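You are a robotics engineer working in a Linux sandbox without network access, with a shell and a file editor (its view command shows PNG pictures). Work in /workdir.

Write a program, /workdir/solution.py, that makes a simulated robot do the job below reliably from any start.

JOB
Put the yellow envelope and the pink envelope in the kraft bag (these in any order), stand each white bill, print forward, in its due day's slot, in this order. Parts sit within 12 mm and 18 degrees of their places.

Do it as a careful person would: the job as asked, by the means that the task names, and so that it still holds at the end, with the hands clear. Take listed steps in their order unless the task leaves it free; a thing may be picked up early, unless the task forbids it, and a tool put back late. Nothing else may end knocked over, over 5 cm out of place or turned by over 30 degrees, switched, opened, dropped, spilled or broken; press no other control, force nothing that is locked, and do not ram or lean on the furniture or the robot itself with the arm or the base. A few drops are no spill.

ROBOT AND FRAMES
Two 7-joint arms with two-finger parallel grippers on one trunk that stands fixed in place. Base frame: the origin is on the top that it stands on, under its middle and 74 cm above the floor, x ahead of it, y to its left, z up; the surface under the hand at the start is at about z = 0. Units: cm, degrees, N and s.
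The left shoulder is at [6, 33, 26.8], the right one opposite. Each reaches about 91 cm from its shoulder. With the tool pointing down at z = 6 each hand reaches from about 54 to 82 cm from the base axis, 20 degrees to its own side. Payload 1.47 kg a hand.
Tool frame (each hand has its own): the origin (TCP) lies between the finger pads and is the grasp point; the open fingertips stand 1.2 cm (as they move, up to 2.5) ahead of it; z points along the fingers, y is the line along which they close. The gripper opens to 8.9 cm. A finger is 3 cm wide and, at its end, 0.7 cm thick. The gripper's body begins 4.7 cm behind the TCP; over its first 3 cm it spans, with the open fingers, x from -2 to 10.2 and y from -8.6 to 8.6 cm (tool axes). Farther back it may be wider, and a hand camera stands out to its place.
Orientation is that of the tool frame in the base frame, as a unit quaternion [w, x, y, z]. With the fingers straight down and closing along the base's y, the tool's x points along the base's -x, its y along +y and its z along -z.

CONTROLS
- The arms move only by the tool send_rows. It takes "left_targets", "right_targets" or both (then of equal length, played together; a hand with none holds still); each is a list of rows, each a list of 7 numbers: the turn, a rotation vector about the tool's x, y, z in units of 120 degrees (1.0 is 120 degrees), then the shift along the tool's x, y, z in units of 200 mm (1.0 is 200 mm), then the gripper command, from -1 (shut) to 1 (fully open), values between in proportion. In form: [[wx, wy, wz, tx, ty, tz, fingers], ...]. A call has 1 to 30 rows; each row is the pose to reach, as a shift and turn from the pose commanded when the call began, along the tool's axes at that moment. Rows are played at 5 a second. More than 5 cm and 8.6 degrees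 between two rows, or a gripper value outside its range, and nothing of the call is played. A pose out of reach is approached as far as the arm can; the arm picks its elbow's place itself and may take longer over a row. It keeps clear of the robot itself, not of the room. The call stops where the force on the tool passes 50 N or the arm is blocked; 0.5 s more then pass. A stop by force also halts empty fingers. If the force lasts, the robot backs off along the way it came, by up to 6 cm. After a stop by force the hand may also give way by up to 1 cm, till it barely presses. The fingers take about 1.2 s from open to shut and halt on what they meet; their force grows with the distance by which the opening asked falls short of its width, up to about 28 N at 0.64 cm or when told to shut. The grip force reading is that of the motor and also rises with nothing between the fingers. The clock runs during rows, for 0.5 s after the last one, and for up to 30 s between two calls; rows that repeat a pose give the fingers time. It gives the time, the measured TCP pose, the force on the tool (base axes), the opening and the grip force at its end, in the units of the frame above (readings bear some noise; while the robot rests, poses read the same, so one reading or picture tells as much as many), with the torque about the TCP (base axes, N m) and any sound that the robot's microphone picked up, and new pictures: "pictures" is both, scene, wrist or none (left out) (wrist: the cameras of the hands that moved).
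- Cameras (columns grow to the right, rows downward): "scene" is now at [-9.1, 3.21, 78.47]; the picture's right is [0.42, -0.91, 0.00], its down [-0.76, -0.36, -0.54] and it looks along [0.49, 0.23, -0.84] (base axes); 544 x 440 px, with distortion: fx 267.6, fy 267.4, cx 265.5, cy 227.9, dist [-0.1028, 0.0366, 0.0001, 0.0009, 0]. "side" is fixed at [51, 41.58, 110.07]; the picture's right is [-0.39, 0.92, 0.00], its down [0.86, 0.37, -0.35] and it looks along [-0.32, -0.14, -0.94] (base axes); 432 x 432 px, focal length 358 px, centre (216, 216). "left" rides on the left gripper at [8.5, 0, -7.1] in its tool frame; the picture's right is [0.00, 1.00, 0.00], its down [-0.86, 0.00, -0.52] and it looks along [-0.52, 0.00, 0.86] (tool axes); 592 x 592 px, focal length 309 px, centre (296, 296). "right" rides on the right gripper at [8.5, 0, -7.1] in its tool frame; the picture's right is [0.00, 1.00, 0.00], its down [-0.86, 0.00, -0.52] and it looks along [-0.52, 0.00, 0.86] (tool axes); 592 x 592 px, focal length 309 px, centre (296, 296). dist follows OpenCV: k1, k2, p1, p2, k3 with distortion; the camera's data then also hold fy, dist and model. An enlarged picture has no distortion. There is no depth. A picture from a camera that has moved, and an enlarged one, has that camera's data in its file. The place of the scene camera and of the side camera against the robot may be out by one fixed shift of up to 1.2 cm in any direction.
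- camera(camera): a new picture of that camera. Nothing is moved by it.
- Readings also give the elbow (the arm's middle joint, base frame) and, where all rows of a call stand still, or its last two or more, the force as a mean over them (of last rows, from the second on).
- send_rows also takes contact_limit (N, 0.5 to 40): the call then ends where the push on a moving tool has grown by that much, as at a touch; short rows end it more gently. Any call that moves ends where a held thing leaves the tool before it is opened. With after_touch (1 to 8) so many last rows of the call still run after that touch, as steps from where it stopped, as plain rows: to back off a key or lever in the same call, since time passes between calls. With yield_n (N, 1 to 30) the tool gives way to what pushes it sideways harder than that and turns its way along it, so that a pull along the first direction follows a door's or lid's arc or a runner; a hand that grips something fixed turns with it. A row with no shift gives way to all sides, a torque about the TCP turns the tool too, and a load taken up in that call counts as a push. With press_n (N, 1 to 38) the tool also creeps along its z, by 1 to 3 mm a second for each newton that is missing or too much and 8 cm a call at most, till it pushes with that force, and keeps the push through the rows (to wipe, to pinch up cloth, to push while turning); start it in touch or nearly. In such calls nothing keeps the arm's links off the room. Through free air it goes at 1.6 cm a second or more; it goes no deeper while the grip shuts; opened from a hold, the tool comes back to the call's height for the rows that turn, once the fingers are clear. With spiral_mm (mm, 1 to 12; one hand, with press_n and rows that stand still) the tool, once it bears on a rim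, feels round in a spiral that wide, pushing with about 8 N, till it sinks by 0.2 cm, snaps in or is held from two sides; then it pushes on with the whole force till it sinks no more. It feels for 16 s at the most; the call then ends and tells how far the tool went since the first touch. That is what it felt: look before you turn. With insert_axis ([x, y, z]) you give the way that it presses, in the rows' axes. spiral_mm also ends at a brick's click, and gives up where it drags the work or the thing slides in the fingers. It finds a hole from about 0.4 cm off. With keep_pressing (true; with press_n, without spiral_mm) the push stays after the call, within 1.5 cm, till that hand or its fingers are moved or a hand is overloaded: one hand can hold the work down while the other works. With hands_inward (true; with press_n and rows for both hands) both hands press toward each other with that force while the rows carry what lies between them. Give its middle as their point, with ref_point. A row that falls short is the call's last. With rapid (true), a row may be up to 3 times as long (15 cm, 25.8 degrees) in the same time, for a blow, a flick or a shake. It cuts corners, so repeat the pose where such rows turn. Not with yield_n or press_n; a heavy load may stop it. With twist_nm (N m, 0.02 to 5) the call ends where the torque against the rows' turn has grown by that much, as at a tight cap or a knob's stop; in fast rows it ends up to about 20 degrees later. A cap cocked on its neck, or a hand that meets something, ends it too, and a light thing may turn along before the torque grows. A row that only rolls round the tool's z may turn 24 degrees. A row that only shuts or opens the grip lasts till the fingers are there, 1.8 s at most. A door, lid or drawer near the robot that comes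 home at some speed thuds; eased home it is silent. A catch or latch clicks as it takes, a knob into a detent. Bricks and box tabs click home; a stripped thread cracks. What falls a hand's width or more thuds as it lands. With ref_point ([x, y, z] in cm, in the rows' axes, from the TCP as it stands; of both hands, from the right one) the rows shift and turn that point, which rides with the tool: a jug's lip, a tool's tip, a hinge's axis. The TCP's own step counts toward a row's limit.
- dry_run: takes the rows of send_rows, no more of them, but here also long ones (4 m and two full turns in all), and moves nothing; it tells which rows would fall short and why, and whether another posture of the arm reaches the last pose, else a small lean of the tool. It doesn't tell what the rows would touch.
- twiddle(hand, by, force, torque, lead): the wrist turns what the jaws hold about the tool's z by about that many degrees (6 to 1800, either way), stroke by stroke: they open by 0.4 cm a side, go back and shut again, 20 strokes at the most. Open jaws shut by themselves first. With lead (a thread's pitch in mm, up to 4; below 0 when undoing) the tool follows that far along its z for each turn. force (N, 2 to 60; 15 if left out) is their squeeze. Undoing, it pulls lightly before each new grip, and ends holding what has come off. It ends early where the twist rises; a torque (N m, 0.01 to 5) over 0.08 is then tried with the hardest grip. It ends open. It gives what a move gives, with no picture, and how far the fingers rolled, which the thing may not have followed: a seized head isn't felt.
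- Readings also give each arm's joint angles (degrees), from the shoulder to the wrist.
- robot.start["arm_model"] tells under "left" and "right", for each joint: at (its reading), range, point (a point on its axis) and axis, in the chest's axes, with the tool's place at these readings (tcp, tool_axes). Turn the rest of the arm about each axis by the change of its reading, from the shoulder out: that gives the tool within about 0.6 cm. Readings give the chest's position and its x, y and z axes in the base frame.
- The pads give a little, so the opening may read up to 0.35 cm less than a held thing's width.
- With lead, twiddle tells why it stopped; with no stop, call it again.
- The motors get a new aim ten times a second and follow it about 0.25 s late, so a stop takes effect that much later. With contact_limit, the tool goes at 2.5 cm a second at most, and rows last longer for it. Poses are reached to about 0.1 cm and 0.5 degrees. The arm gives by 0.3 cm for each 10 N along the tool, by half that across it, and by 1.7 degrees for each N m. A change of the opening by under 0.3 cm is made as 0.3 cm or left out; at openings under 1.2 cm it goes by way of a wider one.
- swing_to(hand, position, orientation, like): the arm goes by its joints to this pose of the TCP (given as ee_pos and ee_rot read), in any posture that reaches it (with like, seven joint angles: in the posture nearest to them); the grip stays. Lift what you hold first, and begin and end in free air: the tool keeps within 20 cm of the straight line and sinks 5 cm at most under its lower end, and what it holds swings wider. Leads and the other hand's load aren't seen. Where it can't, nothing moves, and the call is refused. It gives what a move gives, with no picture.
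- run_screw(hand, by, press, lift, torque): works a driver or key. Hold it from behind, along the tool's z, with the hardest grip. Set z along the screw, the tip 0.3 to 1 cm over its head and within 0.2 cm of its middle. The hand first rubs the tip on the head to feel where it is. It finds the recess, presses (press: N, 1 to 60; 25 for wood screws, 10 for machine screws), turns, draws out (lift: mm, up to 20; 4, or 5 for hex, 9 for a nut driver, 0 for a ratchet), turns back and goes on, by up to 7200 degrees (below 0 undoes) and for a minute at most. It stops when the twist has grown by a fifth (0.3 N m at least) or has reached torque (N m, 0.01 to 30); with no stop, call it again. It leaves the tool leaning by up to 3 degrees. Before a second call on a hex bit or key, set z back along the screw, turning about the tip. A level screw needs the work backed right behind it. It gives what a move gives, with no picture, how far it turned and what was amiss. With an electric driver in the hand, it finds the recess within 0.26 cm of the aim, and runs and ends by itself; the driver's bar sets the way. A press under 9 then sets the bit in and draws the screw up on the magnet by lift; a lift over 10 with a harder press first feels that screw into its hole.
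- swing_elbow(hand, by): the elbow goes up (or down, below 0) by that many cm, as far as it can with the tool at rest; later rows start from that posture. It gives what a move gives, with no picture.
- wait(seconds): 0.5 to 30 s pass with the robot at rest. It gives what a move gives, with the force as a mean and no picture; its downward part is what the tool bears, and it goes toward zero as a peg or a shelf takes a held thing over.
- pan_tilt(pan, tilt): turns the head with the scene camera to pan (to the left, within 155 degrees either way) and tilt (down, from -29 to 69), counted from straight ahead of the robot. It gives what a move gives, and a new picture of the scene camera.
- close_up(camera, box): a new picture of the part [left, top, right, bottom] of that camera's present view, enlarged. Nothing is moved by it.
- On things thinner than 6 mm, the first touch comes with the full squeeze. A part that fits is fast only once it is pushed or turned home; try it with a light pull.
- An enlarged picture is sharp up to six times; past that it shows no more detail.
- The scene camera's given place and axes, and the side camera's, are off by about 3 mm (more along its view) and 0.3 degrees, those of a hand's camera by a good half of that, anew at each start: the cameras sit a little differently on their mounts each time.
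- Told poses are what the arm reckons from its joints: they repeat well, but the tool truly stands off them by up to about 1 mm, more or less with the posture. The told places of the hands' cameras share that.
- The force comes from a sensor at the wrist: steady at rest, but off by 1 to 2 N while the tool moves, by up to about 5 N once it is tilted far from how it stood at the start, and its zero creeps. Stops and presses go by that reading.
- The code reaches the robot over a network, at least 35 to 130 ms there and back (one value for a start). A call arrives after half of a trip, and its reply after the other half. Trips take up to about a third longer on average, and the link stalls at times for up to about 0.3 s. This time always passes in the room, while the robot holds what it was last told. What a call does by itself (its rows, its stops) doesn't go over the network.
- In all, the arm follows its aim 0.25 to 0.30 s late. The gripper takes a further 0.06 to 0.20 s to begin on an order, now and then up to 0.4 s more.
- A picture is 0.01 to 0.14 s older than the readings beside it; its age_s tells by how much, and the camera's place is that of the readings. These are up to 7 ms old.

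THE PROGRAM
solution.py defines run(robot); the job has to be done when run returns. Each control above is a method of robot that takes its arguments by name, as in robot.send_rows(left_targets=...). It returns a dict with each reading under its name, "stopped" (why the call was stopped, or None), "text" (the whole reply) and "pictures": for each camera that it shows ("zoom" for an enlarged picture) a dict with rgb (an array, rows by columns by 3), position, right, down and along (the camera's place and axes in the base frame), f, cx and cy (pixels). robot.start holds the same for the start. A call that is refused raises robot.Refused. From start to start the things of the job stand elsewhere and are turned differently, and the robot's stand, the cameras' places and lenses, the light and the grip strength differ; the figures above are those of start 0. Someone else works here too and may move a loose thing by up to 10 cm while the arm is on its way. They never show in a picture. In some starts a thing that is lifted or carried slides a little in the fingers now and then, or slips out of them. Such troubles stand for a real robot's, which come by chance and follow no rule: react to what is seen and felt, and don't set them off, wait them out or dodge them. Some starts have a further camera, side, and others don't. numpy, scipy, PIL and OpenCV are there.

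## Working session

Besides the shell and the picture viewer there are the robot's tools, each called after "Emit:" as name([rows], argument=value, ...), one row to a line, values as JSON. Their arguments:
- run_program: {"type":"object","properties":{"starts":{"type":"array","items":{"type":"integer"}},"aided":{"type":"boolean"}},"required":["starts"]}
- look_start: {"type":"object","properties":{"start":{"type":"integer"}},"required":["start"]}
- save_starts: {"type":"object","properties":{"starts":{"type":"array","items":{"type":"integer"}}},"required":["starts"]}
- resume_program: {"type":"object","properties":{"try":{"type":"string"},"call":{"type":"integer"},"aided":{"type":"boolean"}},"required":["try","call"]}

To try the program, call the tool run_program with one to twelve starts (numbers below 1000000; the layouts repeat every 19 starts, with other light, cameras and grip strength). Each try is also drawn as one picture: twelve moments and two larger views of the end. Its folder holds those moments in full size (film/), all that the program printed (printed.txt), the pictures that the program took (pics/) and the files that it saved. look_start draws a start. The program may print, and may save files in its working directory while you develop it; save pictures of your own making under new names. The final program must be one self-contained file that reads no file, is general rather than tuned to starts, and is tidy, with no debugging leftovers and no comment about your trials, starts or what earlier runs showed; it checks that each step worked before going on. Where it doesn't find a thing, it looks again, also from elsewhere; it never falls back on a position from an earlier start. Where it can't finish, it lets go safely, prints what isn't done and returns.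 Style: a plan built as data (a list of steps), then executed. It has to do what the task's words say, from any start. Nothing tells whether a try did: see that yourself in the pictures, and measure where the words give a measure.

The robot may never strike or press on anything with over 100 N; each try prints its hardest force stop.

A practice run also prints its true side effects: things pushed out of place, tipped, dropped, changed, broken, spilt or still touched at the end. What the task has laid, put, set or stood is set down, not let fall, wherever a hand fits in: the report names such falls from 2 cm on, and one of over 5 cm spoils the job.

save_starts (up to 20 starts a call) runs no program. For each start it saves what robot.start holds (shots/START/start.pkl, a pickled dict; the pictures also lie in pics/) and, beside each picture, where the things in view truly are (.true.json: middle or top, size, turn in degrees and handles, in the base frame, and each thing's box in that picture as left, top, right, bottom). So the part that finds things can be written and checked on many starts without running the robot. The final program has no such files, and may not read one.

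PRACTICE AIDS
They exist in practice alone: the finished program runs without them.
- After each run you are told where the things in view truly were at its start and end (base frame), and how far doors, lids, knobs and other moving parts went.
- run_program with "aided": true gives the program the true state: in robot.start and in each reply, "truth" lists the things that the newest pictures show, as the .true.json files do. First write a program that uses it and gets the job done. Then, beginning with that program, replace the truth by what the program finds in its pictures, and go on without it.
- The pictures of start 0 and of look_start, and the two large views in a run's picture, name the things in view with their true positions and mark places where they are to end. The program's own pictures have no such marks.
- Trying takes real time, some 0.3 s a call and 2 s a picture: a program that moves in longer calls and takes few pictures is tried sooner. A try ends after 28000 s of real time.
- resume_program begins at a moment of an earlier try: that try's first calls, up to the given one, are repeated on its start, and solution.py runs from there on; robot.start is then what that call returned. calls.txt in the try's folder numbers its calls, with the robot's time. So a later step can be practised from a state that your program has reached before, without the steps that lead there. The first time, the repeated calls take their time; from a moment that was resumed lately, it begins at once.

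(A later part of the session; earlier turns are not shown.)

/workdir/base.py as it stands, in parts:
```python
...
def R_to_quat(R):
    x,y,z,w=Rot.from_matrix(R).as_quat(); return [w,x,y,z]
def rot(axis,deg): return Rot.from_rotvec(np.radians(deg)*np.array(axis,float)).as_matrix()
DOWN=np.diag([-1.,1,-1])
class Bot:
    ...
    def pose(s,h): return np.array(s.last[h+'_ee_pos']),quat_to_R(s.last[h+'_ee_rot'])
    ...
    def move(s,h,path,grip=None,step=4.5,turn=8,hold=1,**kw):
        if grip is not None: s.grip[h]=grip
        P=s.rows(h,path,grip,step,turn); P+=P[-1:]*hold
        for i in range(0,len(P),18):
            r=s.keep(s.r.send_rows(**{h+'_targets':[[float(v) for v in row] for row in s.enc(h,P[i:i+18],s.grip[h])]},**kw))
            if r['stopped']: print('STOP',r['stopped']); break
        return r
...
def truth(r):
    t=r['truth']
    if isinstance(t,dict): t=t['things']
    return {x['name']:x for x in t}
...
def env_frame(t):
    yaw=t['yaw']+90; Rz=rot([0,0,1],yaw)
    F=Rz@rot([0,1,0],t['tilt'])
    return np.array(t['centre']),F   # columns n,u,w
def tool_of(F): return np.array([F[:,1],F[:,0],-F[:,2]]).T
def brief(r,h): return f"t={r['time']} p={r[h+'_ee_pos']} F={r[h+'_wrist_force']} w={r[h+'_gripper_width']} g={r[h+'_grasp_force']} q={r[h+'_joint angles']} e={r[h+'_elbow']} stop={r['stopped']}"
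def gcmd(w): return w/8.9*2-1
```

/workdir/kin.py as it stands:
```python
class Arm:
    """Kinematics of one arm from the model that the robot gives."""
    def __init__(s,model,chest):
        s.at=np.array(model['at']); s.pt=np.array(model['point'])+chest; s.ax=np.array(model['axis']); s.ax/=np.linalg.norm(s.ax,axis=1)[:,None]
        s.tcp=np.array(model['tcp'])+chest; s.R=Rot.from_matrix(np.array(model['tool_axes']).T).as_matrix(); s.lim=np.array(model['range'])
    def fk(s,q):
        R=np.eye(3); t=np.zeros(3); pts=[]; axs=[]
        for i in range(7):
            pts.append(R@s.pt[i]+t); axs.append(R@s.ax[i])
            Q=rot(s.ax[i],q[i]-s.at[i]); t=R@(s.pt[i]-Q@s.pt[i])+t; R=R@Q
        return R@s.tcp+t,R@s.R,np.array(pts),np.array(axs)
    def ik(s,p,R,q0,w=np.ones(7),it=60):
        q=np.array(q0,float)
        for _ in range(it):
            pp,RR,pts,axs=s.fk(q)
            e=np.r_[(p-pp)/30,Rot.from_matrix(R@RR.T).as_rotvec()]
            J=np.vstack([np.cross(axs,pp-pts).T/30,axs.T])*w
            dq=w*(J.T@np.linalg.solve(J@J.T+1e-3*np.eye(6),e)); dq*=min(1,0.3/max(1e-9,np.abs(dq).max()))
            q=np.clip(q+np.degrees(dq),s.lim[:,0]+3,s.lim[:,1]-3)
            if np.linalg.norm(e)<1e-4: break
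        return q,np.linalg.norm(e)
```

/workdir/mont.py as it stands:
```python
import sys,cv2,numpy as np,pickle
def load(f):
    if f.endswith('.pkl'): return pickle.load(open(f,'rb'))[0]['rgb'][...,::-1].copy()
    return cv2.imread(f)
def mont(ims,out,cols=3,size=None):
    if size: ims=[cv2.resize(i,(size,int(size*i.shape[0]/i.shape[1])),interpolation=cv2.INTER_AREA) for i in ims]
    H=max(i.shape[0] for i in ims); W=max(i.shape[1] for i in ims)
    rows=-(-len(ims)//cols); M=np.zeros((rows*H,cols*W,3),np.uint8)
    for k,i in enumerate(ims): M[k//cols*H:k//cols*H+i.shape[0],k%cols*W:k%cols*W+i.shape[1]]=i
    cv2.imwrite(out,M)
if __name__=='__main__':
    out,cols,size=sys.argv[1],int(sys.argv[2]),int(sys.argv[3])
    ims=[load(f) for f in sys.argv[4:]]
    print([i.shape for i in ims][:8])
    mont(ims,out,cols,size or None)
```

```bash
cd /workdir; for d in $(ls -d runs/* | tail -2); do echo $d; grep -v "^Q" $d/printed.txt | sed -e "s/'size': \[24.1, 0.2, 10.5\], //; s/stop=stopped in row [0-9]* ([a-z]* hand): the force.*got/TOUCH/; s/'name': //" | grep -v "stood\|^STOP" | cut -c1-250; done
```

```text
runs/007_start11
PICK yellow envelope [16.41 59.5  11.57] t=11.8 p=[16.36, 59.53, 11.58] F=[-0.4, 0.1, -0.9] w=0.72 g=0.0 q=[-20.4, -31.6, -43.4, 157.9, -36.5, 56.8, 48.9] e=[-6.6, 32.2, 53.79] stop=None
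STAND yellow envelope 1 t=23.6 p=[29.72, 24.85, 12.11] F=[-0.6, 0.4, 0.2] w=0.16 g=23.6 q=[-2.4, -31.8, 20.9, 161.9, 15.0, 56.2, 95.6] e=[-5.18, 30.7, 54.31] TOUCH
PICK yellow envelope [30.02 24.9  12.09] t=38.5 p=[30.03, 24.89, 12.09] F=[0.0, 0.1, 0.1] w=0.76 g=0.0 q=[44.4, 43.2, 29.4, 77.9, -12.4, 66.9, -17.3] e=[20.89, -14.79, 45.02] stop=None
EVENT move kraft bag 49.7 [42.8, -7.5, 6.4] -> [42.8, -6.8, 6.4] None None None hands [32.03, 54.97, 34.06] [43.76, -7.45, 10.53]
BAG yellow envelope t=49.7 p=[43.76, -7.45, 10.53] F=[0.3, -0.1, 0.7] w=0.16 g=23.7 q=[12.7, 9.6, 21.2, 127.4, -2.8, 45.9, -54.4] e=[15.01, -29.01, 54.9] TOUCH {'yellow envelope', 'centre': [43.5, -7.4, 5.3], 'yaw': -90.0, 'tilt': 3, 'foot_top_z': [0
EVENT move yellow envelope 52.0 [43.7, -7.4, 5.3] -> [45.6, -7.4, 1.3] -90.0 -90.0 77 hands [32.03, 54.97, 34.06] [43.95, -7.52, 14.54]
EVENT move yellow envelope 53.8 [45.6, -7.4, 1.3] -> [45.3, -7.5, 0.1] -90.0 -90.0 90 hands [32.03, 54.97, 34.06] [44.83, -7.46, 29.91]
  bagged {'yellow envelope', 'centre': [45.3, -7.5, 0.1], 'yaw': -90.0, 'tilt': 90, 'foot_top_z': [0.0, 0.2]} [43.0, -6.8, 6.4]
PICK pink envelope [18.61 59.   11.97] t=61.8 p=[18.63, 59.03, 11.91] F=[-0.2, -0.2, -0.4] w=0.79 g=0.1 q=[-24.9, -26.6, -34.1, 156.7, -29.0, 54.8, 47.4] e=[-3.61, 31.82, 54.91] stop=None
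STAND pink envelope 1 t=73.2 p=[29.73, 24.97, 12.05] F=[-0.5, 0.0, 0.0] w=0.16 g=23.8 q=[-6.3, -32.4, 24.5, 161.8, 17.5, 56.7, 93.2] e=[-5.39, 29.6, 54.1] TOUCH
PICK pink envelope [29.84 25.1  12.11] t=87.4 p=[29.78, 25.14, 12.09] F=[0.1, 0.2, 0.0] w=0.79 g=0.2 q=[40.9, 44.5, 36.0, 78.6, -19.4, 66.8, -12.6] e=[21.79, -15.22, 44.7] stop=None
BAG pink envelope t=98.4 p=[42.1, -6.67, 10.66] F=[-0.1, 0.0, 2.0] w=0.16 g=23.9 q=[8.7, 5.1, 28.0, 134.2, -6.7, 38.8, -48.1] e=[12.79, -29.47, 55.61] TOUCH {'pink envelope', 'centre': [42.4, -6.8, 5.5], 'yaw': -90.0, 'tilt': 3, 'foot_top_z': [0.2, 1
EVENT move pink envelope 100.8 [42.3, -6.7, 5.4] -> [41.1, -6.7, 0.3] -90.0 -90.0 90 hands [31.91, 55.0, 34.01] [41.94, -6.74, 14.63]
  bagged {'pink envelope', 'centre': [41.1, -6.7, 0.3], 'yaw': -90.0, 'tilt': 90, 'foot_top_z': [0.2, 0.4]} [43.2, -6.7, 6.4]
PICK rent bill [27.41 58.7  13.57] t=110.0 p=[27.38, 58.73, 13.55] F=[-0.2, -0.4, -0.4] w=0.79 g=0.0 q=[-24.9, -14.5, -20.7, 146.4, -15.7, 54.7, 49.2] e=[2.9, 33.61, 56.39] stop=None
STAND rent bill 0 t=121.3 p=[27.26, 24.9, 11.61] F=[0.0, 0.3, 0.3] w=0.16 g=24.5 q=[-5.3, -38.9, 26.4, 166.1, 21.2, 58.7, 92.0] e=[-8.51, 29.32, 52.5] TOUCH
PICK phone bill [33.91 57.9  14.77] t=132.5 p=[33.92, 57.91, 14.73] F=[-0.1, 0.1, -0.1] w=0.79 g=0.2 q=[-25.2, -6.5, -12.7, 137.0, -10.0, 57.2, 52.7] e=[7.09, 34.79, 56.49] stop=None
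STAND phone bill 1 t=144.0 p=[29.63, 25.02, 12.03] F=[-0.8, -0.1, 0.7] w=0.16 g=24.0 q=[-6.8, -33.0, 25.1, 162.1, 18.0, 56.7, 92.9] e=[-5.6, 29.4, 54.01] TOUCH
PICK water bill [23.01 58.7  12.77] t=155.2 p=[22.97, 58.73, 12.77] F=[-0.2, 0.0, -0.2] w=0.79 g=0.1 q=[-27.1, -20.4, -24.4, 152.4, -20.5, 54.0, 47.3] e=[-0.1, 32.31, 55.88] stop=None
STAND water bill 2 t=166.5 p=[32.12, 24.91, 12.62] F=[0.1, -0.1, 0.7] w=0.16 g=24.2 q=[-7.3, -27.2, 23.6, 157.5, 15.0, 55.7, 94.2] e=[-2.81, 29.8, 55.11] TOUCH
PICK dentist bill [38.31 57.6  15.57] t=176.9 p=[38.3, 57.62, 15.6] F=[-0.3, -0.1, -0.7] w=0.79 g=0.1 q=[-25.1, -1.2, -9.0, 129.6, -7.7, 59.5, 54.1] e=[9.81, 35.71, 56.2] stop=None
STAND dentist bill 3 t=188.0 p=[34.56, 24.97, 13.15] F=[-0.2, -0.4, 0.1] w=0.16 g=23.9 q=[-6.9, -22.3, 21.6, 153.3, 11.7, 54.8, 95.3] e=[-0.3, 30.31, 55.81] TOUCH
PICK power bill [31.81 58.1  14.37] t=198.4 p=[31.75, 58.16, 14.34] F=[-0.1, 0.0, -0.2] w=0.79 g=0.1 q=[-25.0, -9.2, -15.0, 140.4, -11.7, 56.2, 51.3] e=[5.7, 34.4, 56.49] stop=None
STAND power bill 4 t=209.7 p=[36.93, 25.08, 13.61] F=[0.1, 0.7, 0.6] w=0.16 g=24.0 q=[-7.6, -17.2, 20.8, 148.4, 9.1, 55.2, 96.2] e=[2.3, 30.58, 56.21] TOUCH
PICK gym bill [36.11 57.2  15.17] t=220.2 p=[36.08, 57.23, 15.16] F=[-0.2, 0.0, -0.3] w=0.79 g=0.1 q=[-24.6, -4.6, -10.6, 134.1, -9.1, 58.2, 54.4] e=[8.2, 35.01, 56.4] stop=None
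STAND gym bill 5 t=231.3 p=[39.3, 24.97, 14.13] F=[-0.5, 0.1, 0.5] w=0.16 g=23.9 q=[-6.8, -13.0, 19.2, 143.9, 6.8, 55.4, 97.8] e=[4.5, 31.09, 56.5] TOUCH
PICK gas bill [20.81 59.4  12.37] t=242.7 p=[20.79, 59.4, 12.38] F=[0.4, 0.4, -1.0] w=0.79 g=0.0 q=[-28.0, -22.2, -27.6, 154.1, -23.4, 53.5, 45.7] e=[-1.1, 32.01, 55.71] stop=None
EVENT slip gas bill 249.8 [-0.  -0.   5.3 10.8] [ 0.1  0.1  5.2 10.5] [42.9, 25.0, 24.6] 7 -90.0 0.16 None
STAND gas bill 6 t=254.3 p=[41.6, 24.94, 14.73] F=[-0.2, 0.2, -0.3] w=0.16 g=24.3 q=[-7.9, -9.0, 19.4, 139.1, 5.3, 56.3, 97.9] e=[6.49, 31.3, 56.51] TOUCH
PICK insurance bill [29.61 58.   13.97] t=264.8 p=[29.61, 58.02, 13.99] F=[0.0, 0.3, -0.5] w=0.79 g=0.0 q=[-26.3, -12.2, -16.0, 143.9, -12.7, 55.6, 50.0] e=[4.19, 33.69, 56.49] stop=None
STAND insurance bill 7 t=276.3 p=[44.13, 24.96, 15.17] F=[-0.1, 0.2, 0.2] w=0.16 g=23.9 q=[-7.4, -4.4, 18.4, 133.7, 3.3, 57.6, 98.9] e=[8.91, 31.7, 56.41] TOUCH
PICK cable bill [25.21 58.6  13.17] t=287.5 p=[25.24, 58.59, 13.13] F=[-0.1, 0.1, -0.3] w=0.79 g=0.1 q=[-27.7, -17.2, -20.5, 149.6, -17.0, 54.1, 48.2] e=[1.59, 32.79, 56.2] stop=None
STAND cable bill 8 t=299.6 p=[46.49, 25.02, 15.61] F=[-0.1, 0.4, 0.2] w=0.16 g=24.1 q=[-7.5, -0.4, 18.1, 128.6, 1.5, 58.8, 99.8] e=[10.91, 32.0, 56.1] TOUCH
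runs/007_start5
Traceback (most recent call last):
  File "solution.py", line 107, in run
    org=np.array(T['bill organizer']['centre'])
                 ~^^^^^^^^^^^^^^^^^^
KeyError: 'bill organizer'
```

View /workdir/runs/007_start11/film.png

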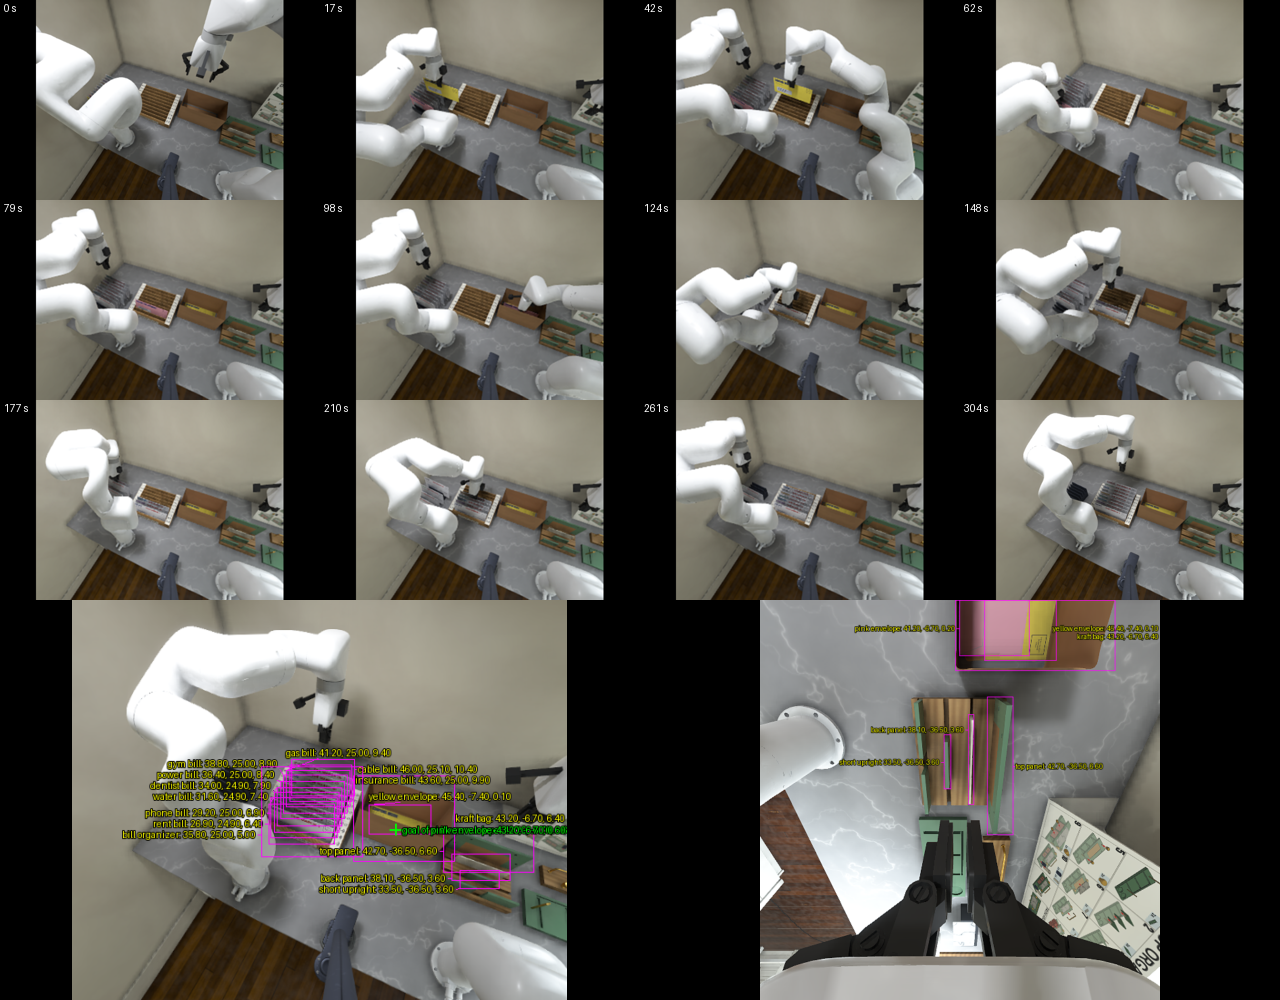

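```bash
cd /workdir/runs/007_start11; ls pics film | tr '\n' ' '; sed -n 18,34p calls.txt | tr '\n' ';'; python3 ../../mont.py ../../my/m.png 2 0 $(ls pics/*right.png | tail -2)
```

```text
film: 00_0s.png 01_17s.png 02_42s.png 03_62s.png 04_79s.png 05_98s.png 06_124s.png 07_148s.png 08_177s.png 09_210s.png 10_261s.png 11_304s.png  pics: 000_left.json 000_left.png 000_right.json 000_right.png 000_scene.json 000_scene.png 000_side.json 000_side.png 003_scene.json 003_scene.png 004_left.json 004_left.png 038_right.json 038_right.png 074_right.json 074_right.png 18 29.8 s send_rows;19 34.3 s send_rows;20 36.1 s send_rows;21 38.5 s send_rows;22 39.5 s send_rows;23 40.6 s send_rows;24 42.0 s send_rows;25 44.4 s send_rows;26 46.2 s send_rows;27 49.7 s send_rows;28 50.6 s send_rows;29 52.0 s send_rows;30 53.8 s send_rows;31 53.8 s camera;32 55.8 s send_rows;33 57.6 s send_rows;34 59.4 s send_rows;[(592, 592, 3), (592, 592, 3)]
```

View /workdir/my/m.png

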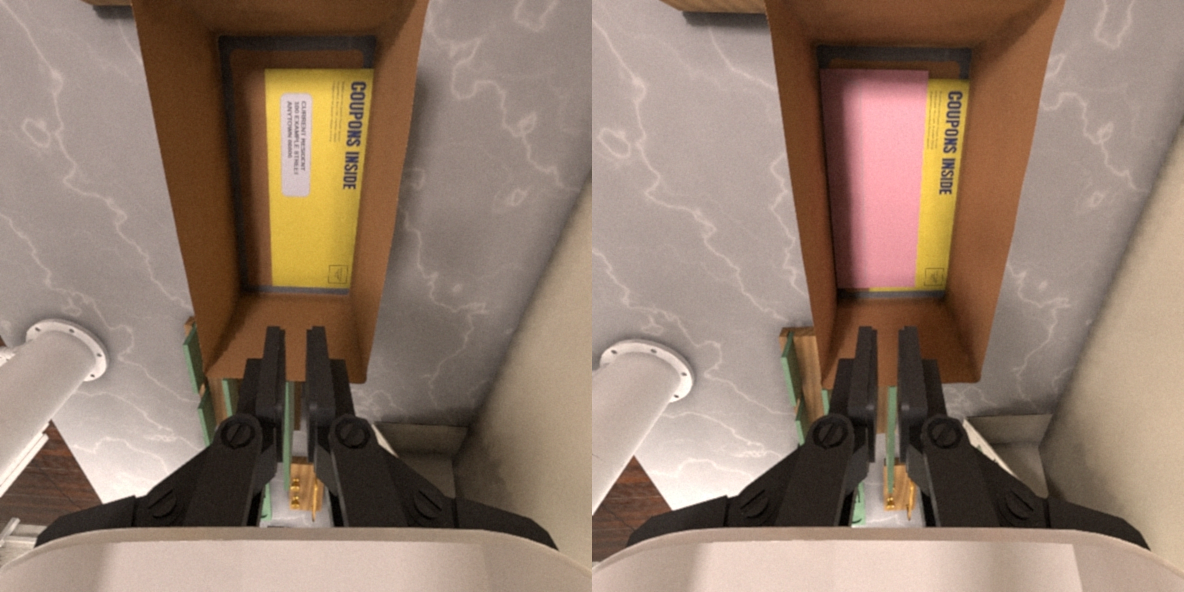

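```bash
cd /workdir; cat > proto.py <<'E'
def run(robot):
    t00=time.time()
    b=Bot(robot); T=truth(robot.start)
    arms={h:Arm(robot.start['arm_model'][h],np.array(robot.start['chest position'])) for h in('left','right')}
    held={}; prev={}
    k0=b.keep
    def keep(r):
        k0(r)
        if 'truth' in r and 'time' not in r: r={**b.last,'truth':r['truth'],'text':''}
        if 'truth' in r:
            for n,t in truth(r).items():
                c=np.array(t['centre'])
                if n in held:
                    h=held[n]; p,R=b.pose(h); rel=R.T@(c-p); z=t['foot_top_z']
                    cur=np.r_[rel,z[1]-z[0]]
                    if ('rel',n) in prev and np.abs(cur-prev['rel',n]).max()>0.35: print('EVENT slip',n,r['time'],np.round(prev['rel',n],1),np.round(cur,1),t['centre'],t['tilt'],t['yaw'],'w',r[h+'_gripper_width'],'at',r[h+'_ee_pos'],r['stopped'])
                    prev['rel',n]=cur
                elif n in T and n!='short upright' and np.abs(c-T[n]['centre']).max()>0.45: print('EVENT move',n,r['time'],T[n]['centre'],'->',t['centre'],T[n].get('yaw'),t.get('yaw'),t.get('tilt'),'hands',r['left_ee_pos'],r['right_ee_pos'])
                T[n]=t
            print('Q',r['time'],r['left_joint angles'],r['right_joint angles'])
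            for l in r['text'].split('\n'):
                if any(w in l for w in('sound','reach','heard','left the','slid','slip')): print('TEXT',r['time'],l)
        return r
    b.keep=keep
    def shot(cam,tag,box=None):
        r=robot.camera(camera=cam) if box is None else robot.close_up(camera=cam,box=[int(v) for v in box])
        b.keep(r); p=r['pictures'][cam if box is None else 'zoom']; b.n+=1
        pickle.dump((p,{k:v for k,v in b.last.items() if k not in('pictures','truth')},dict(T)),open('%03d_%s.pkl'%(b.n,tag),'wb'))
        return p
    def box_of(p,P,m=10):
        d=np.array(P)-p['position']; u=d@p['right']/(d@p['along'])*p['f']+p['cx']; v=d@p['down']/(d@p['along'])*p['f']+p['cy']
        H,W=p['rgb'].shape[:2]
        return [max(0,u.min()-m),max(0,v.min()-m),min(W,u.max()+m),min(H,v.max()+m)]
    Rr=rot([0,0,1],-90)@DOWN
    def swing(h,p,R,q0):
        q,e=arms[h].ik(np.array(p,float),R,q0)
        b.keep(robot.swing_to(hand=h,position=[float(v) for v in p],orientation=[float(v) for v in R_to_quat(R)],like=[float(v) for v in q]))
    swing('right',[36,-24,42],Rr,[10,-30,0,120,0,90,-80])
    swing('left',[32,30,42],Rr,[-10,-35,5,125,0,90,85])
    b.keep(robot.pan_tilt(pan=8,tilt=56))
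    scene=shot('scene','scene0'); shot('left','left0'); shot('right','right0')
    bagc=np.array(T['kraft bag']['centre']); org=bagc+[-7,32.5,0]; org[2]=0
    b.move('left',[([org[0],org[1]+8,34],Rr)]); shot('left','org0')
    def read(tag):
        c,F=env_frame(T['rent bill'] if tag=='read' else T['cable bill']); n=F[:,0]*[1,1,0]; n/=np.linalg.norm(n); u=F[:,1]
        R=np.array([u,n,[0,0,-1]]).T
        p=c-n*(14 if tag=='read' else 10); p[2]=39
        b.move('left',[(p,R)],grip=gcmd(0.75),hold=2); pic=shot('left',tag)
        shot('left',tag+'z',box_of(pic,[c+a*n+s*u+[0,0,z] for a,z in((-12,2),(13,8)) for s in(-14,14)]))
        shot('left',tag+'zz',box_of(pic,[c+a*n+s*u+[0,0,z] for a,z in((-7,2),(13,8)) for s in(-10,3)]))
    read('read')
    def pick(h,n):
        for _ in range(3):
            c,F=env_frame(T[n]); R=tool_of(F); w=F[:,2]; top=c+5.25*w
            b.move(h,[(top+w*(28-top[2]),R)],grip=gcmd(0.75),hold=1); shot(h,'hover_'+n[:4])
            r=b.move(h,[(top+w*3.5,R)],hold=1)
            if np.linalg.norm(c-T[n]['centre'])<0.2: break
            b.move(h,[(top+w*(30-top[2]),R)])
        if n[0] in 'ypd': shot(h,'near_'+n[:4])
        r=b.move(h,[(top,R)],contact_limit=4); print('PICK',n,np.round(top,2),brief(r,h))
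        p,_=b.pose(h)
        r=b.move(h,[(p,R)],grip=-1,hold=0); held[n]=h; prev['rel',n]=np.array([0,0,5.25,10.4])
        r=b.move(h,[(p+w*6,R),(top+w*(30-top[2]),R)],hold=0)
        return n in held and r[h+'_gripper_width']>0.05
    def offs(h,n):
        p,R=b.pose(h); return R.T@(np.array(T[n]['centre'])-p)
    def inhand(h,n):
        p,R=b.pose(h)
        shot('scene','held_'+n[:4],box_of(scene,[p+R[:,0]*s+R[:,2]*z for s in(-15,15) for z in(-3,13)],4))
    def stand(h,n,k):
        F2=rot([0,1,0],7); R2=tool_of(F2); w2=F2[:,2]
        org=np.array(T['bill organizer']['centre'])
        piv=np.array([org[0]-9.65+2.4*k,org[1],2.4+0.5*k])
        p,R=b.pose(h); goal=piv+w2*(30-piv[2])
        r=b.move(h,[(goal+[0,3,0],R2)]); shot(h,'org_'+n[:4]); inhand(h,n)
        if r[h+'_gripper_width']<0.05: return False
        org=np.array(T['bill organizer']['centre']); piv=np.array([org[0]-9.65+2.4*k,org[1],2.4+0.5*k]); goal=piv+w2*(30-piv[2])
        o=offs(h,n); piv[1]-=o[0]; goal[1]-=o[0]
        r=b.move(h,[(goal,R2),(piv+w2*(14.5+o[2]-5.25),R2)],hold=0)
        r=b.move(h,[(piv+w2*7,R2)],contact_limit=3); print('STAND',n,k,brief(r,h))
        p,_=b.pose(h); held.pop(n)
        r=b.move(h,[(p,R2)],grip=gcmd(0.75),hold=0)
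        r=b.move(h,[(p+w2*1.5,R2),(p+w2*3,R2),(p+w2*(28-p[2]),R2)],hold=0); print('  stood',T[n]['centre'],T[n]['tilt'])
        if k in(1,4,8): shot(h,'stood_'+n[:4])
        return True
    def bag(h,n,side):
        F2=rot([0,1,0],20); R2=tool_of(F2); w2=F2[:,2]; up=np.array([0,0,1.])
        for _ in range(3):
            c=np.array(T['kraft bag']['centre']); tcp=np.array([c[0]-1.4,c[1],10.1])
            r=b.move(h,[([c[0],c[1]+5,34],Rr)]); shot(h,'bag_'+n[:4]); inhand(h,n)
            r=b.move(h,[(tcp+up*18,R2)],hold=0)
            if np.linalg.norm(c-T['kraft bag']['centre'])<0.2: break
        if r[h+'_gripper_width']<0.05: return False
        o=offs(h,n); tcp[1]-=o[0]
        r=b.move(h,[(tcp+up*18,R2),(tcp+up*1.0,R2)],step=2.5); print('BAGIN',brief(r,h),T['kraft bag']['centre']); r=b.move(h,[(tcp-up*1,R2)],step=0.15,contact_limit=2); print('BAG',n,brief(r,h),T[n])
        p,_=b.pose(h); held.pop(n)
        r=b.move(h,[(p,R2)],grip=gcmd(0.75),hold=0)
        r=b.move(h,[(p+w2*1.5,R2),(p+w2*3,R2),(p+w2*3+up*8,R2),([c[0],c[1]+5,34],Rr)]); shot(h,'bagged_'+n[:4]); print('  bagged',T[n],T['kraft bag']['centre'])
        return True
    def fail(n):
        print('LOST',n,T[n]); held.pop(n,None); shot('scene','lost')
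    for n,side in(('yellow envelope',1),('pink envelope',-1)):
        if not(pick('left',n) and stand('left',n,1)): fail(n); continue
        b.move('left',[([32,max(30,org[1]+30),34],Rr)])
        if not(pick('right',n) and bag('right',n,side)): fail(n)
        if org[1]>0 : b.move('right',[([36,min(-24,org[1]-30),36],Rr)])
    for k,n in enumerate(['rent','phone','water','dentist','power','gym','gas','insurance','cable']):
        n+=' bill'
        if k==6: read('read2')
        if not(pick('left',n) and stand('left',n,k)): fail(n)
    org=np.array(T['bill organizer']['centre'])
    b.move('left',[([org[0]-12,org[1]+3,39],Rr)]); shot('left','final'); shot('left','finalz',[296,20,592,316]); shot('scene','finalscene')
    print('\n'*5+'real',time.time()-t00,' '*1500)
E
cat base.py kin.py proto.py > solution.py
```

```text
(no output)
```

Emit:
run_program(starts=[5,0,6,16], aided=true)

```text
start 5: the program ran to its end; ended at 282 s after 207 calls; force stops 0; side effects: yellow envelope was let fall 5 cm into its place; picture: runs/008_start5/film.png
truly, at the start (base frame, cm): yellow envelope middle [17.1, 33.3, 6.4], turned -92.0 degrees; kraft bag middle [32.8, -32.5, 6.4]; pink envelope middle [19.3, 33.0, 6.8], turned -92.0 degrees; rent bill middle [28.1, 33.3, 8.4], turned -92.0 degrees; phone bill middle [34.7, 32.8, 9.6], turned -92.0 degrees; water bill middle [23.7, 32.9, 7.6], turned -92.0 degrees; dentist bill middle [39.1, 32.8, 10.4], turned -92.0 degrees; power bill middle [32.5, 32.9, 9.2], turned -92.0 degrees; gym bill middle [36.9, 32.2, 10.0], turned -92.0 degrees; gas bill middle [21.6, 33.5, 7.2], turned -92.0 degrees; insurance bill middle [30.3, 32.5, 8.8], turned -92.0 degrees; cable bill middle [25.9, 32.9,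 8.0], turned -92.0 degrees; top panel middle [32.7, -61.5, 6.6], turned -90.0 degrees; short upright middle [18.9, -55.2, 3.6], turned -90.0 degrees; back panel middle [28.1, -61.5, 3.6], turned -90.0 degrees; short upright middle [23.5, -61.5, 3.6], turned -90.0 degrees
truly, at the end (base frame, cm): yellow envelope middle [29.1, -32.0, 0.1], turned -91.0 degrees; kraft bag middle [31.1, -32.7, 6.4]; pink envelope middle [30.5, -32.7, 0.3], turned -90.0 degrees; rent bill middle [16.8, 0.0, 6.4], turned -90.0 degrees; phone bill middle [19.2, 0.0, 6.9], turned -90.0 degrees; water bill middle [21.6, 0.0, 7.4], turned -90.0 degrees; dentist bill middle [24.0, 0.0, 7.9], turned -90.0 degrees; power bill middle [26.4, 0.0, 8.4], turned -90.0 degrees; gym bill middle [28.8, 0.0, 8.9], turned -90.0 degrees; gas bill middle [31.2, 0.1, 9.4], turned -90.0 degrees; insurance bill middle [33.5, 0.0, 9.9], turned -90.0 degrees; cable bill middle [36.0, 0.0, 10.4], turned -90.0 degrees; bill organizer middle [25.8, 0.0, 5.0], turned -90.0 degrees; short upright middle [18.9, -55.2, 3.6], turned -90.0 degrees; top panel middle [32.7, -61.5, 6.6], turned -90.0 degrees
.6] w=0.16 g=23.6 q=[11.6, 5.8, 34.2, 122.8, 2.4, 57.4, 134.4] e=[12.5, 28.62, 55.52] stop=stopped in row 2 (left hand): the force on the tool changed by as much as was asked; the commanded pose now lies on the row's line, as far along as the tool got
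Q 277.4 [11.5, 5.6, 34.2, 123.0, 2.5, 57.4, 134.3] [15.3, -43.3, -2.7, 134.4, -1.4, 89.0, -76.8]
Q 279.1 [11.1, 0.9, 33.0, 106.7, 3.9, 77.6, 133.2] [15.3, -43.3, -2.7, 134.4, -1.4, 89.0, -76.8]
  stood [36.0, 0.0, 10.4] 9
Q 279.1 [11.1, 0.9, 33.0, 106.7, 3.9, 77.6, 133.2] [15.3, -43.3, -2.7, 134.4, -1.4, 89.0, -76.8]
Q 281.2 [21.5, -40.8, 32.8, 117.7, 21.3, 97.7, 140.6] [15.3, -43.3, -2.7, 134.4, -1.4, 89.0, -76.8]
Q 281.2 [21.5, -40.8, 32.8, 117.7, 21.3, 97.7, 140.6] [15.3, -43.3, -2.7, 134.4, -1.4, 89.0, -76.8]
Q 281.2 [21.5, -40.8, 32.8, 117.7, 21.3, 97.7, 140.6] [15.3, -43.3, -2.7, 134.4, -1.4, 89.0, -76.8]
Q 281.2 [21.5, -40.8, 32.8, 117.7, 21.3, 97.7, 140.6] [15.3, -43.3, -2.7, 134.4, -1.4, 89.0, -76.8]





real 517.6595177650452

start 0: the program ran to its end; ended at 287 s after 209 calls; force stops 0; side effects: yellow envelope was let fall 5 cm into its place; pink envelope was let fall 5 cm into its place; picture: runs/008_start0/film.png
truly, at the start (base frame, cm): yellow envelope middle [10.2, 57.8, 6.4], turned -115.0 degrees; kraft bag middle [37.8, -12.5, 6.4]; pink envelope middle [12.1, 56.6, 6.8], turned -115.0 degrees; rent bill middle [20.4, 53.5, 8.4], turned -115.0 degrees; phone bill middle [26.3, 50.6, 9.6], turned -115.0 degrees; water bill middle [16.1, 54.8, 7.6], turned -115.0 degrees; dentist bill middle [30.3, 48.9, 10.4], turned -115.0 degrees; power bill middle [24.3, 51.5, 9.2], turned -115.0 degrees; gym bill middle [28.1, 49.2, 10.0], turned -115.0 degrees; gas bill middle [14.4, 56.3, 7.2], turned -115.0 degrees; insurance bill middle [22.1, 51.9, 8.8], turned -115.0 degrees; cable bill middle [18.2, 54.0, 8.0], turned -115.0 degrees; bill organizer middle [30.8, 20.0, 5.0], turned -90.0 degrees; letter holder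 middle [19.6, 53.5, 4.9], turned -115.0 degrees
truly, at the end (base frame, cm): yellow envelope middle [37.6, -12.2, 0.1], turned -90.0 degrees; kraft bag middle [35.5, -12.0, 6.4]; pink envelope middle [37.5, -12.2, 0.3], turned -89.0 degrees; rent bill middle [21.8, 20.0, 6.4], turned -90.0 degrees; phone bill middle [24.3, 19.9, 6.9], turned -90.0 degrees; water bill middle [26.6, 20.0, 7.4], turned -90.0 degrees; dentist bill middle [29.0, 19.9, 7.9], turned -90.0 degrees; power bill middle [31.4, 20.0, 8.4], turned -90.0 degrees; gym bill middle [33.9, 20.0, 8.9], turned -90.0 degrees; gas bill middle [36.3, 20.0, 9.4], turned -90.0 degrees; insurance bill middle [38.6, 20.0, 9.9], turned -90.0 degrees; cable bill middle [41.0, 20.0, 10.4], turned -90.0 degrees; top panel middle [37.7, -41.5, 6.6], turned -90.0 degrees; short upright middle [23.9, -35.2, 3.6], turned -90.0 degrees; back panel middle [33.1, -41.5, 3.6], turned -90.0 degrees; short upright middle [28.5, -41.5, 3.6], turned -90.0 degrees
1.0, 0.4] w=0.16 g=23.9 q=[-1.0, -7.5, 19.5, 136.0, 5.5, 58.0, 105.1] e=[7.11, 31.32, 56.49] stop=stopped in row 2 (left hand): the force on the tool changed by as much as was asked; the commanded pose now lies on the row's line, as far along as the tool got
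Q 282.3 [-1.0, -7.6, 19.4, 136.0, 5.5, 58.0, 105.0] [11.9, -31.6, 3.3, 124.4, 2.0, 87.1, -75.2]
Q 284.1 [-1.5, -11.7, 17.9, 118.9, 5.5, 79.0, 104.6] [11.9, -31.6, 3.3, 124.4, 2.0, 87.1, -75.2]
  stood [41.0, 20.0, 10.4] 8
Q 284.1 [-1.5, -11.7, 17.9, 118.9, 5.5, 79.0, 104.6] [11.9, -31.6, 3.3, 124.4, 2.0, 87.1, -75.2]
Q 286.3 [5.3, -61.4, 11.8, 131.8, 11.0, 108.7, 104.4] [11.9, -31.6, 3.3, 124.4, 2.0, 87.1, -75.2]
Q 286.3 [5.3, -61.4, 11.8, 131.8, 11.0, 108.7, 104.4] [11.9, -31.6, 3.3, 124.4, 2.0, 87.1, -75.2]
Q 286.3 [5.3, -61.4, 11.8, 131.8, 11.0, 108.7, 104.4] [11.9, -31.6, 3.3, 124.4, 2.0, 87.1, -75.2]
Q 286.3 [5.3, -61.4, 11.8, 131.8, 11.0, 108.7, 104.4] [11.9, -31.6, 3.3, 124.4, 2.0, 87.1, -75.2]





real 507.75142097473145

start 6: the program ran to its end; ended at 275 s after 207 calls; force stops 0; side effects: yellow envelope was let fall 5 cm into its place; pink envelope was let fall 5 cm into its place; picture: runs/008_start6/film.png
truly, at the start (base frame, cm): yellow envelope middle [26.1, 27.9, 6.4], turned -70.0 degrees; kraft bag middle [32.8, -37.5, 6.4]; pink envelope middle [28.3, 28.3, 6.8], turned -70.0 degrees; rent bill middle [36.4, 31.9, 8.4], turned -70.0 degrees; phone bill middle [42.6, 33.9, 9.6], turned -70.0 degrees; water bill middle [32.4, 29.9, 7.6], turned -70.0 degrees; dentist bill middle [46.7, 35.5, 10.4], turned -70.0 degrees; power bill middle [40.6, 33.1, 9.2], turned -70.0 degrees; gym bill middle [44.9, 34.1, 10.0], turned -70.0 degrees; gas bill middle [30.1, 29.7, 7.2], turned -70.0 degrees; insurance bill middle [38.7, 31.9, 8.8], turned -70.0 degrees; cable bill middle [34.4, 30.7, 8.0], turned -70.0 degrees; bill organizer middle [25.8, -5.0, 5.0], turned -90.0 degrees
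truly, at the end (base frame, cm): yellow envelope middle [32.4, -35.6, 0.1], turned -90.0 degrees; kraft bag middle [30.3, -37.1, 6.4]; pink envelope middle [32.1, -37.8, 0.2], turned -88.0 degrees; rent bill middle [16.8, -5.0, 6.4], turned -90.0 degrees; phone bill middle [19.2, -4.9, 6.9], turned -90.0 degrees; water bill middle [21.6, -5.0, 7.4], turned -90.0 degrees; dentist bill middle [24.0, -5.0, 7.9], turned -90.0 degrees; power bill middle [26.4, -5.0, 8.4], turned -90.0 degrees; gym bill middle [28.8, -5.0, 8.9], turned -90.0 degrees; gas bill middle [31.2, -4.9, 9.4], turned -90.0 degrees; insurance bill middle [33.7, -4.9, 9.9], turned -90.0 degrees; cable bill middle [36.1, -4.9, 10.4], turned -90.0 degrees; bill organizer middle [25.8, -5.0, 5.0], turned -90.0 degrees; short upright middle [18.9, -60.2, 3.6], turned -90.0 degrees; top panel middle [32.7, -66.5, 6.6], turned -90.0 degrees
0.16 g=24.1 q=[16.8, 12.9, 34.2, 115.1, -2.1, 58.4, 141.8] e=[15.49, 27.01, 54.41] stop=stopped in row 2 (left hand): the force on the tool changed by as much as was asked; the commanded pose now lies on the row's line, as far along as the tool got
Q 270.8 [16.8, 13.0, 34.2, 115.1, -2.1, 58.4, 141.8] [12.8, -44.6, -7.2, 135.0, -5.0, 89.2, -82.2]
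Q 272.4 [16.5, 9.4, 33.7, 98.2, 0.3, 78.8, 140.0] [12.8, -44.6, -7.2, 135.0, -5.0, 89.2, -82.2]
  stood [36.1, -4.9, 10.4] 10
Q 272.4 [16.5, 9.4, 33.7, 98.2, 0.3, 78.8, 140.0] [12.8, -44.6, -7.2, 135.0, -5.0, 89.2, -82.2]
Q 274.5 [24.6, -30.2, 37.3, 111.2, 18.0, 93.5, 149.2] [12.8, -44.6, -7.2, 135.0, -5.0, 89.2, -82.2]
Q 274.5 [24.6, -30.2, 37.3, 111.2, 18.0, 93.5, 149.2] [12.8, -44.6, -7.2, 135.0, -5.0, 89.2, -82.2]
Q 274.5 [24.6, -30.2, 37.3, 111.2, 18.0, 93.5, 149.2] [12.8, -44.6, -7.2, 135.0, -5.0, 89.2, -82.2]
Q 274.5 [24.6, -30.2, 37.3, 111.2, 18.0, 93.5, 149.2] [12.8, -44.6, -7.2, 135.0, -5.0, 89.2, -82.2]





real 498.20953273773193

start 16: the program ran to its end; ended at 273 s after 207 calls; force stops 0; side effects: yellow envelope was let fall 4 cm into its place; picture: runs/008_start16/film.png
truly, at the start (base frame, cm): yellow envelope middle [18.7, 25.3, 6.4], turned -89.0 degrees; kraft bag middle [42.8, -37.5, 6.4]; pink envelope middle [20.9, 25.1, 6.8], turned -89.0 degrees; rent bill middle [29.7, 25.9, 8.4], turned -89.0 degrees; phone bill middle [36.3, 25.8, 9.6], turned -89.0 degrees; water bill middle [25.3, 25.3, 7.6], turned -89.0 degrees; dentist bill middle [40.7, 26.0, 10.4], turned -89.0 degrees; power bill middle [34.1, 25.8, 9.2], turned -89.0 degrees; gym bill middle [38.5, 25.3, 10.0], turned -89.0 degrees; gas bill middle [23.1, 25.8, 7.2], turned -89.0 degrees; insurance bill middle [31.9, 25.2, 8.8], turned -89.0 degrees; cable bill middle [27.5, 25.4, 8.0], turned -89.0 degrees; bill organizer middle [35.8, -5.0, 5.0], turned -90.0 degrees; letter holder middle [29.0, 25.5, 4.9], turned -89.0 degrees
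truly, at the end (base frame, cm): yellow envelope middle [39.1, -37.4, 0.1], turned -88.0 degrees; kraft bag middle [41.0, -37.5, 6.4]; pink envelope middle [41.3, -37.4, 0.3], turned -90.0 degrees; rent bill middle [26.8, -4.9, 6.4], turned -90.0 degrees; phone bill middle [29.2, -4.9, 6.9], turned -90.0 degrees; water bill middle [31.6, -4.9, 7.4], turned -90.0 degrees; dentist bill middle [34.0, -5.1, 7.9], turned -90.0 degrees; power bill middle [36.4, -5.0, 8.4], turned -90.0 degrees; gym bill middle [38.7, -5.0, 8.9], turned -90.0 degrees; gas bill middle [41.2, -5.0, 9.4], turned -90.0 degrees; insurance bill middle [43.6, -5.1, 9.9], turned -90.0 degrees; cable bill middle [45.9, -5.1, 10.4], turned -90.0 degrees; bill organizer middle [35.8, -5.0, 5.0], turned -90.0 degrees; short upright middle [28.9, -60.2, 3.6], turned -90.0 degrees; top panel middle [42.7, -66.5, 6.6], turned -90.0 degrees
0.5, 0.6] w=0.16 g=16.8 q=[20.3, 26.2, 25.5, 95.9, -6.8, 65.3, 136.9] e=[21.42, 24.9, 50.98] stop=stopped in row 2 (left hand): the force on the tool changed by as much as was asked; the commanded pose now lies on the row's line, as far along as the tool got
Q 269.1 [20.3, 26.2, 25.5, 96.0, -6.7, 65.2, 137.3] [9.5, -25.1, -7.0, 122.6, -2.8, 82.3, -86.4]
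Q 270.7 [21.7, 24.8, 25.1, 77.4, -5.3, 84.9, 135.6] [9.5, -25.1, -7.0, 122.6, -2.8, 82.4, -86.4]
  stood [45.9, -5.1, 10.4] 7
Q 270.7 [21.7, 24.8, 25.1, 77.4, -5.3, 84.9, 135.6] [9.5, -25.1, -7.0, 122.6, -2.8, 82.4, -86.4]
Q 272.8 [25.4, -18.0, 30.3, 105.6, 9.1, 90.2, 144.6] [9.5, -25.1, -7.0, 122.6, -2.8, 82.4, -86.4]
Q 272.8 [25.4, -18.0, 30.3, 105.6, 9.1, 90.2, 144.6] [9.5, -25.1, -7.0, 122.6, -2.8, 82.4, -86.4]
Q 272.8 [25.4, -18.0, 30.3, 105.6, 9.1, 90.2, 144.6] [9.5, -25.1, -7.0, 122.6, -2.8, 82.4, -86.4]
Q 272.8 [25.4, -18.0, 30.3, 105.6, 9.1, 90.2, 144.6] [9.5, -25.1, -7.0, 122.6, -2.8, 82.4, -86.4]





real 511.5840837955475
```

```bash
cd /workdir; for d in $(ls -d runs/* | tail -4); do echo $d; grep -E "EVENT|TEXT|LOST|real|bagged|PICK.*stopped|Error" $d/printed.txt | sed -e "s/'size': \[24.1, 0.2, 10.5\], //; s/stop=stopped in row [0-9]* ([a-z]* hand): the force.*got/TOUCH/; s/'name': //; s/ *$//" | grep -v "^EVENT move [yp].*envelope" | cut -c1-250; done
```

```text
runs/008_start0
EVENT slip yellow envelope 46.0 [-0.  -0.1  5.2 10.6] [-0.1 -0.   5.3  9.9] [34.6, -12.5, 23.1] 20 -90.0 w 0.16 at [36.41, -12.37, 28.11] None
EVENT move kraft bag 51.2 [37.8, -12.5, 6.4] -> [36.7, -12.3, 6.4] None None None hands [32.07, 49.97, 34.05] [36.45, -12.46, 9.94]
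  bagged {'yellow envelope', 'centre': [38.8, -12.5, 0.1], 'yaw': -90.0, 'tilt': 90, 'foot_top_z': [0.0, 0.3]} [36.7, -12.3, 6.4]
EVENT slip pink envelope 92.5 [ 0.  -0.   5.3 10.5] [-0.  -0.   5.3 10. ] [33.5, -12.3, 23.2] 20 -90.0 w 0.16 at [35.31, -12.27, 28.14] None
EVENT move kraft bag 97.6 [36.7, -12.3, 6.4] -> [35.5, -12.0, 6.4] None None None hands [32.13, 49.86, 34.12] [35.37, -12.27, 9.96]
  bagged {'pink envelope', 'centre': [37.5, -12.2, 0.3], 'yaw': -89.0, 'tilt': 90, 'foot_top_z': [0.2, 0.4]} [35.5, -12.0, 6.4]
real 507.75142097473145
runs/008_start16
EVENT slip yellow envelope 44.2 [-0.  -0.   5.3 10.6] [ 0.   0.   5.8 10. ] [39.5, -37.4, 22.6] 20 -90.0 w 0.16 at [41.45, -37.44, 28.1] None
EVENT move kraft bag 48.5 [42.8, -37.5, 6.4] -> [41.3, -37.5, 6.4] None None None hands [31.94, 29.94, 34.02] [41.41, -37.5, 10.43]
  bagged {'yellow envelope', 'centre': [39.0, -37.4, 0.1], 'yaw': -88.0, 'tilt': 90, 'foot_top_z': [0.0, 0.2]} [41.0, -37.5, 6.4]
EVENT slip pink envelope 88.5 [-0.1 -0.   5.2 10.6] [-0.1  0.1  5.2 10. ] [37.8, -37.5, 23.2] 20 -90.0 w 0.16 at [39.54, -37.43, 28.14] None
  bagged {'pink envelope', 'centre': [41.3, -37.4, 0.3], 'yaw': -90.0, 'tilt': 90, 'foot_top_z': [0.2, 0.4]} [41.0, -37.5, 6.4]
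EVENT slip power bill 183.6 [ 0.1 -0.   5.3 10.5] [ 0.1  0.   6.  10.4] [38.1, -2.0, 23.9] 7 -90.0 w 0.16 at [38.83, -2.08, 29.87] None
real 511.5840837955475
runs/008_start5
EVENT slip yellow envelope 47.5 [-0.   0.1  5.3 10.6] [ 0.1  0.   5.2 10. ] [29.7, -32.4, 23.2] 20 -90.0 w 0.16 at [31.43, -32.48, 28.09] None
EVENT move kraft bag 52.7 [32.8, -32.5, 6.4] -> [31.6, -32.7, 6.4] None None None hands [32.11, 29.92, 34.04] [31.46, -32.55, 9.9]
  bagged {'yellow envelope', 'centre': [29.0, -32.0, 0.1], 'yaw': -91.0, 'tilt': 90, 'foot_top_z': [0.0, 0.2]} [31.1, -32.8, 6.4]
EVENT slip pink envelope 91.2 [-0.1  0.   5.3 10.5] [-0.1 -0.   5.3 10. ] [27.9, -32.9, 23.2] 20 -90.0 w 0.16 at [29.74, -32.81, 28.15] None
  bagged {'pink envelope', 'centre': [30.5, -32.7, 0.3], 'yaw': -90.0, 'tilt': 90, 'foot_top_z': [0.2, 0.4]} [31.1, -32.7, 6.4]
EVENT slip gym bill 209.8 [-0.   0.   5.3 10.3] [ 0.  -0.   5.2 10.7] [30.5, 3.0, 24.7] 7 -90.0 w 0.16 at [31.12, 2.98, 29.88] None
real 517.6595177650452
runs/008_start6
EVENT slip yellow envelope 18.3 [ 0.   0.   5.2 10.4] [-0.   0.   5.7 10.6] [29.1, 28.9, 24.1] 10 -70.0 w 0.16 at [30.03, 29.26, 29.76] None
EVENT slip yellow envelope 43.4 [ 0.   0.   5.2 10.6] [-0.   0.   5.2 10. ] [29.7, -37.5, 23.2] 20 -90.0 w 0.16 at [31.44, -37.48, 28.11] None
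EVENT move kraft bag 48.5 [32.8, -37.5, 6.4] -> [31.6, -37.4, 6.4] None None None hands [32.1, 29.97, 34.1] [31.47, -37.5, 9.91]
  bagged {'yellow envelope', 'centre': [33.4, -37.6, 0.1], 'yaw': -90.0, 'tilt': 90, 'foot_top_z': [0.0, 0.2]} [31.6, -37.4, 6.4]
EVENT slip pink envelope 85.6 [ 0.1  0.1  5.2 10.6] [ 0.1  0.   5.2 10.2] [28.5, -37.3, 23.2] 20 -90.0 w 0.16 at [30.23, -37.38, 28.13] None
EVENT move kraft bag 90.6 [31.6, -37.4, 6.4] -> [30.3, -37.0, 6.4] None None None hands [31.93, 29.97, 34.08] [30.2, -37.5, 9.87]
  bagged {'pink envelope', 'centre': [32.1, -37.8, 0.2], 'yaw': -88.0, 'tilt': 90, 'foot_top_z': [0.2, 0.3]} [30.3, -37.1, 6.4]
real 498.20953273773193
```

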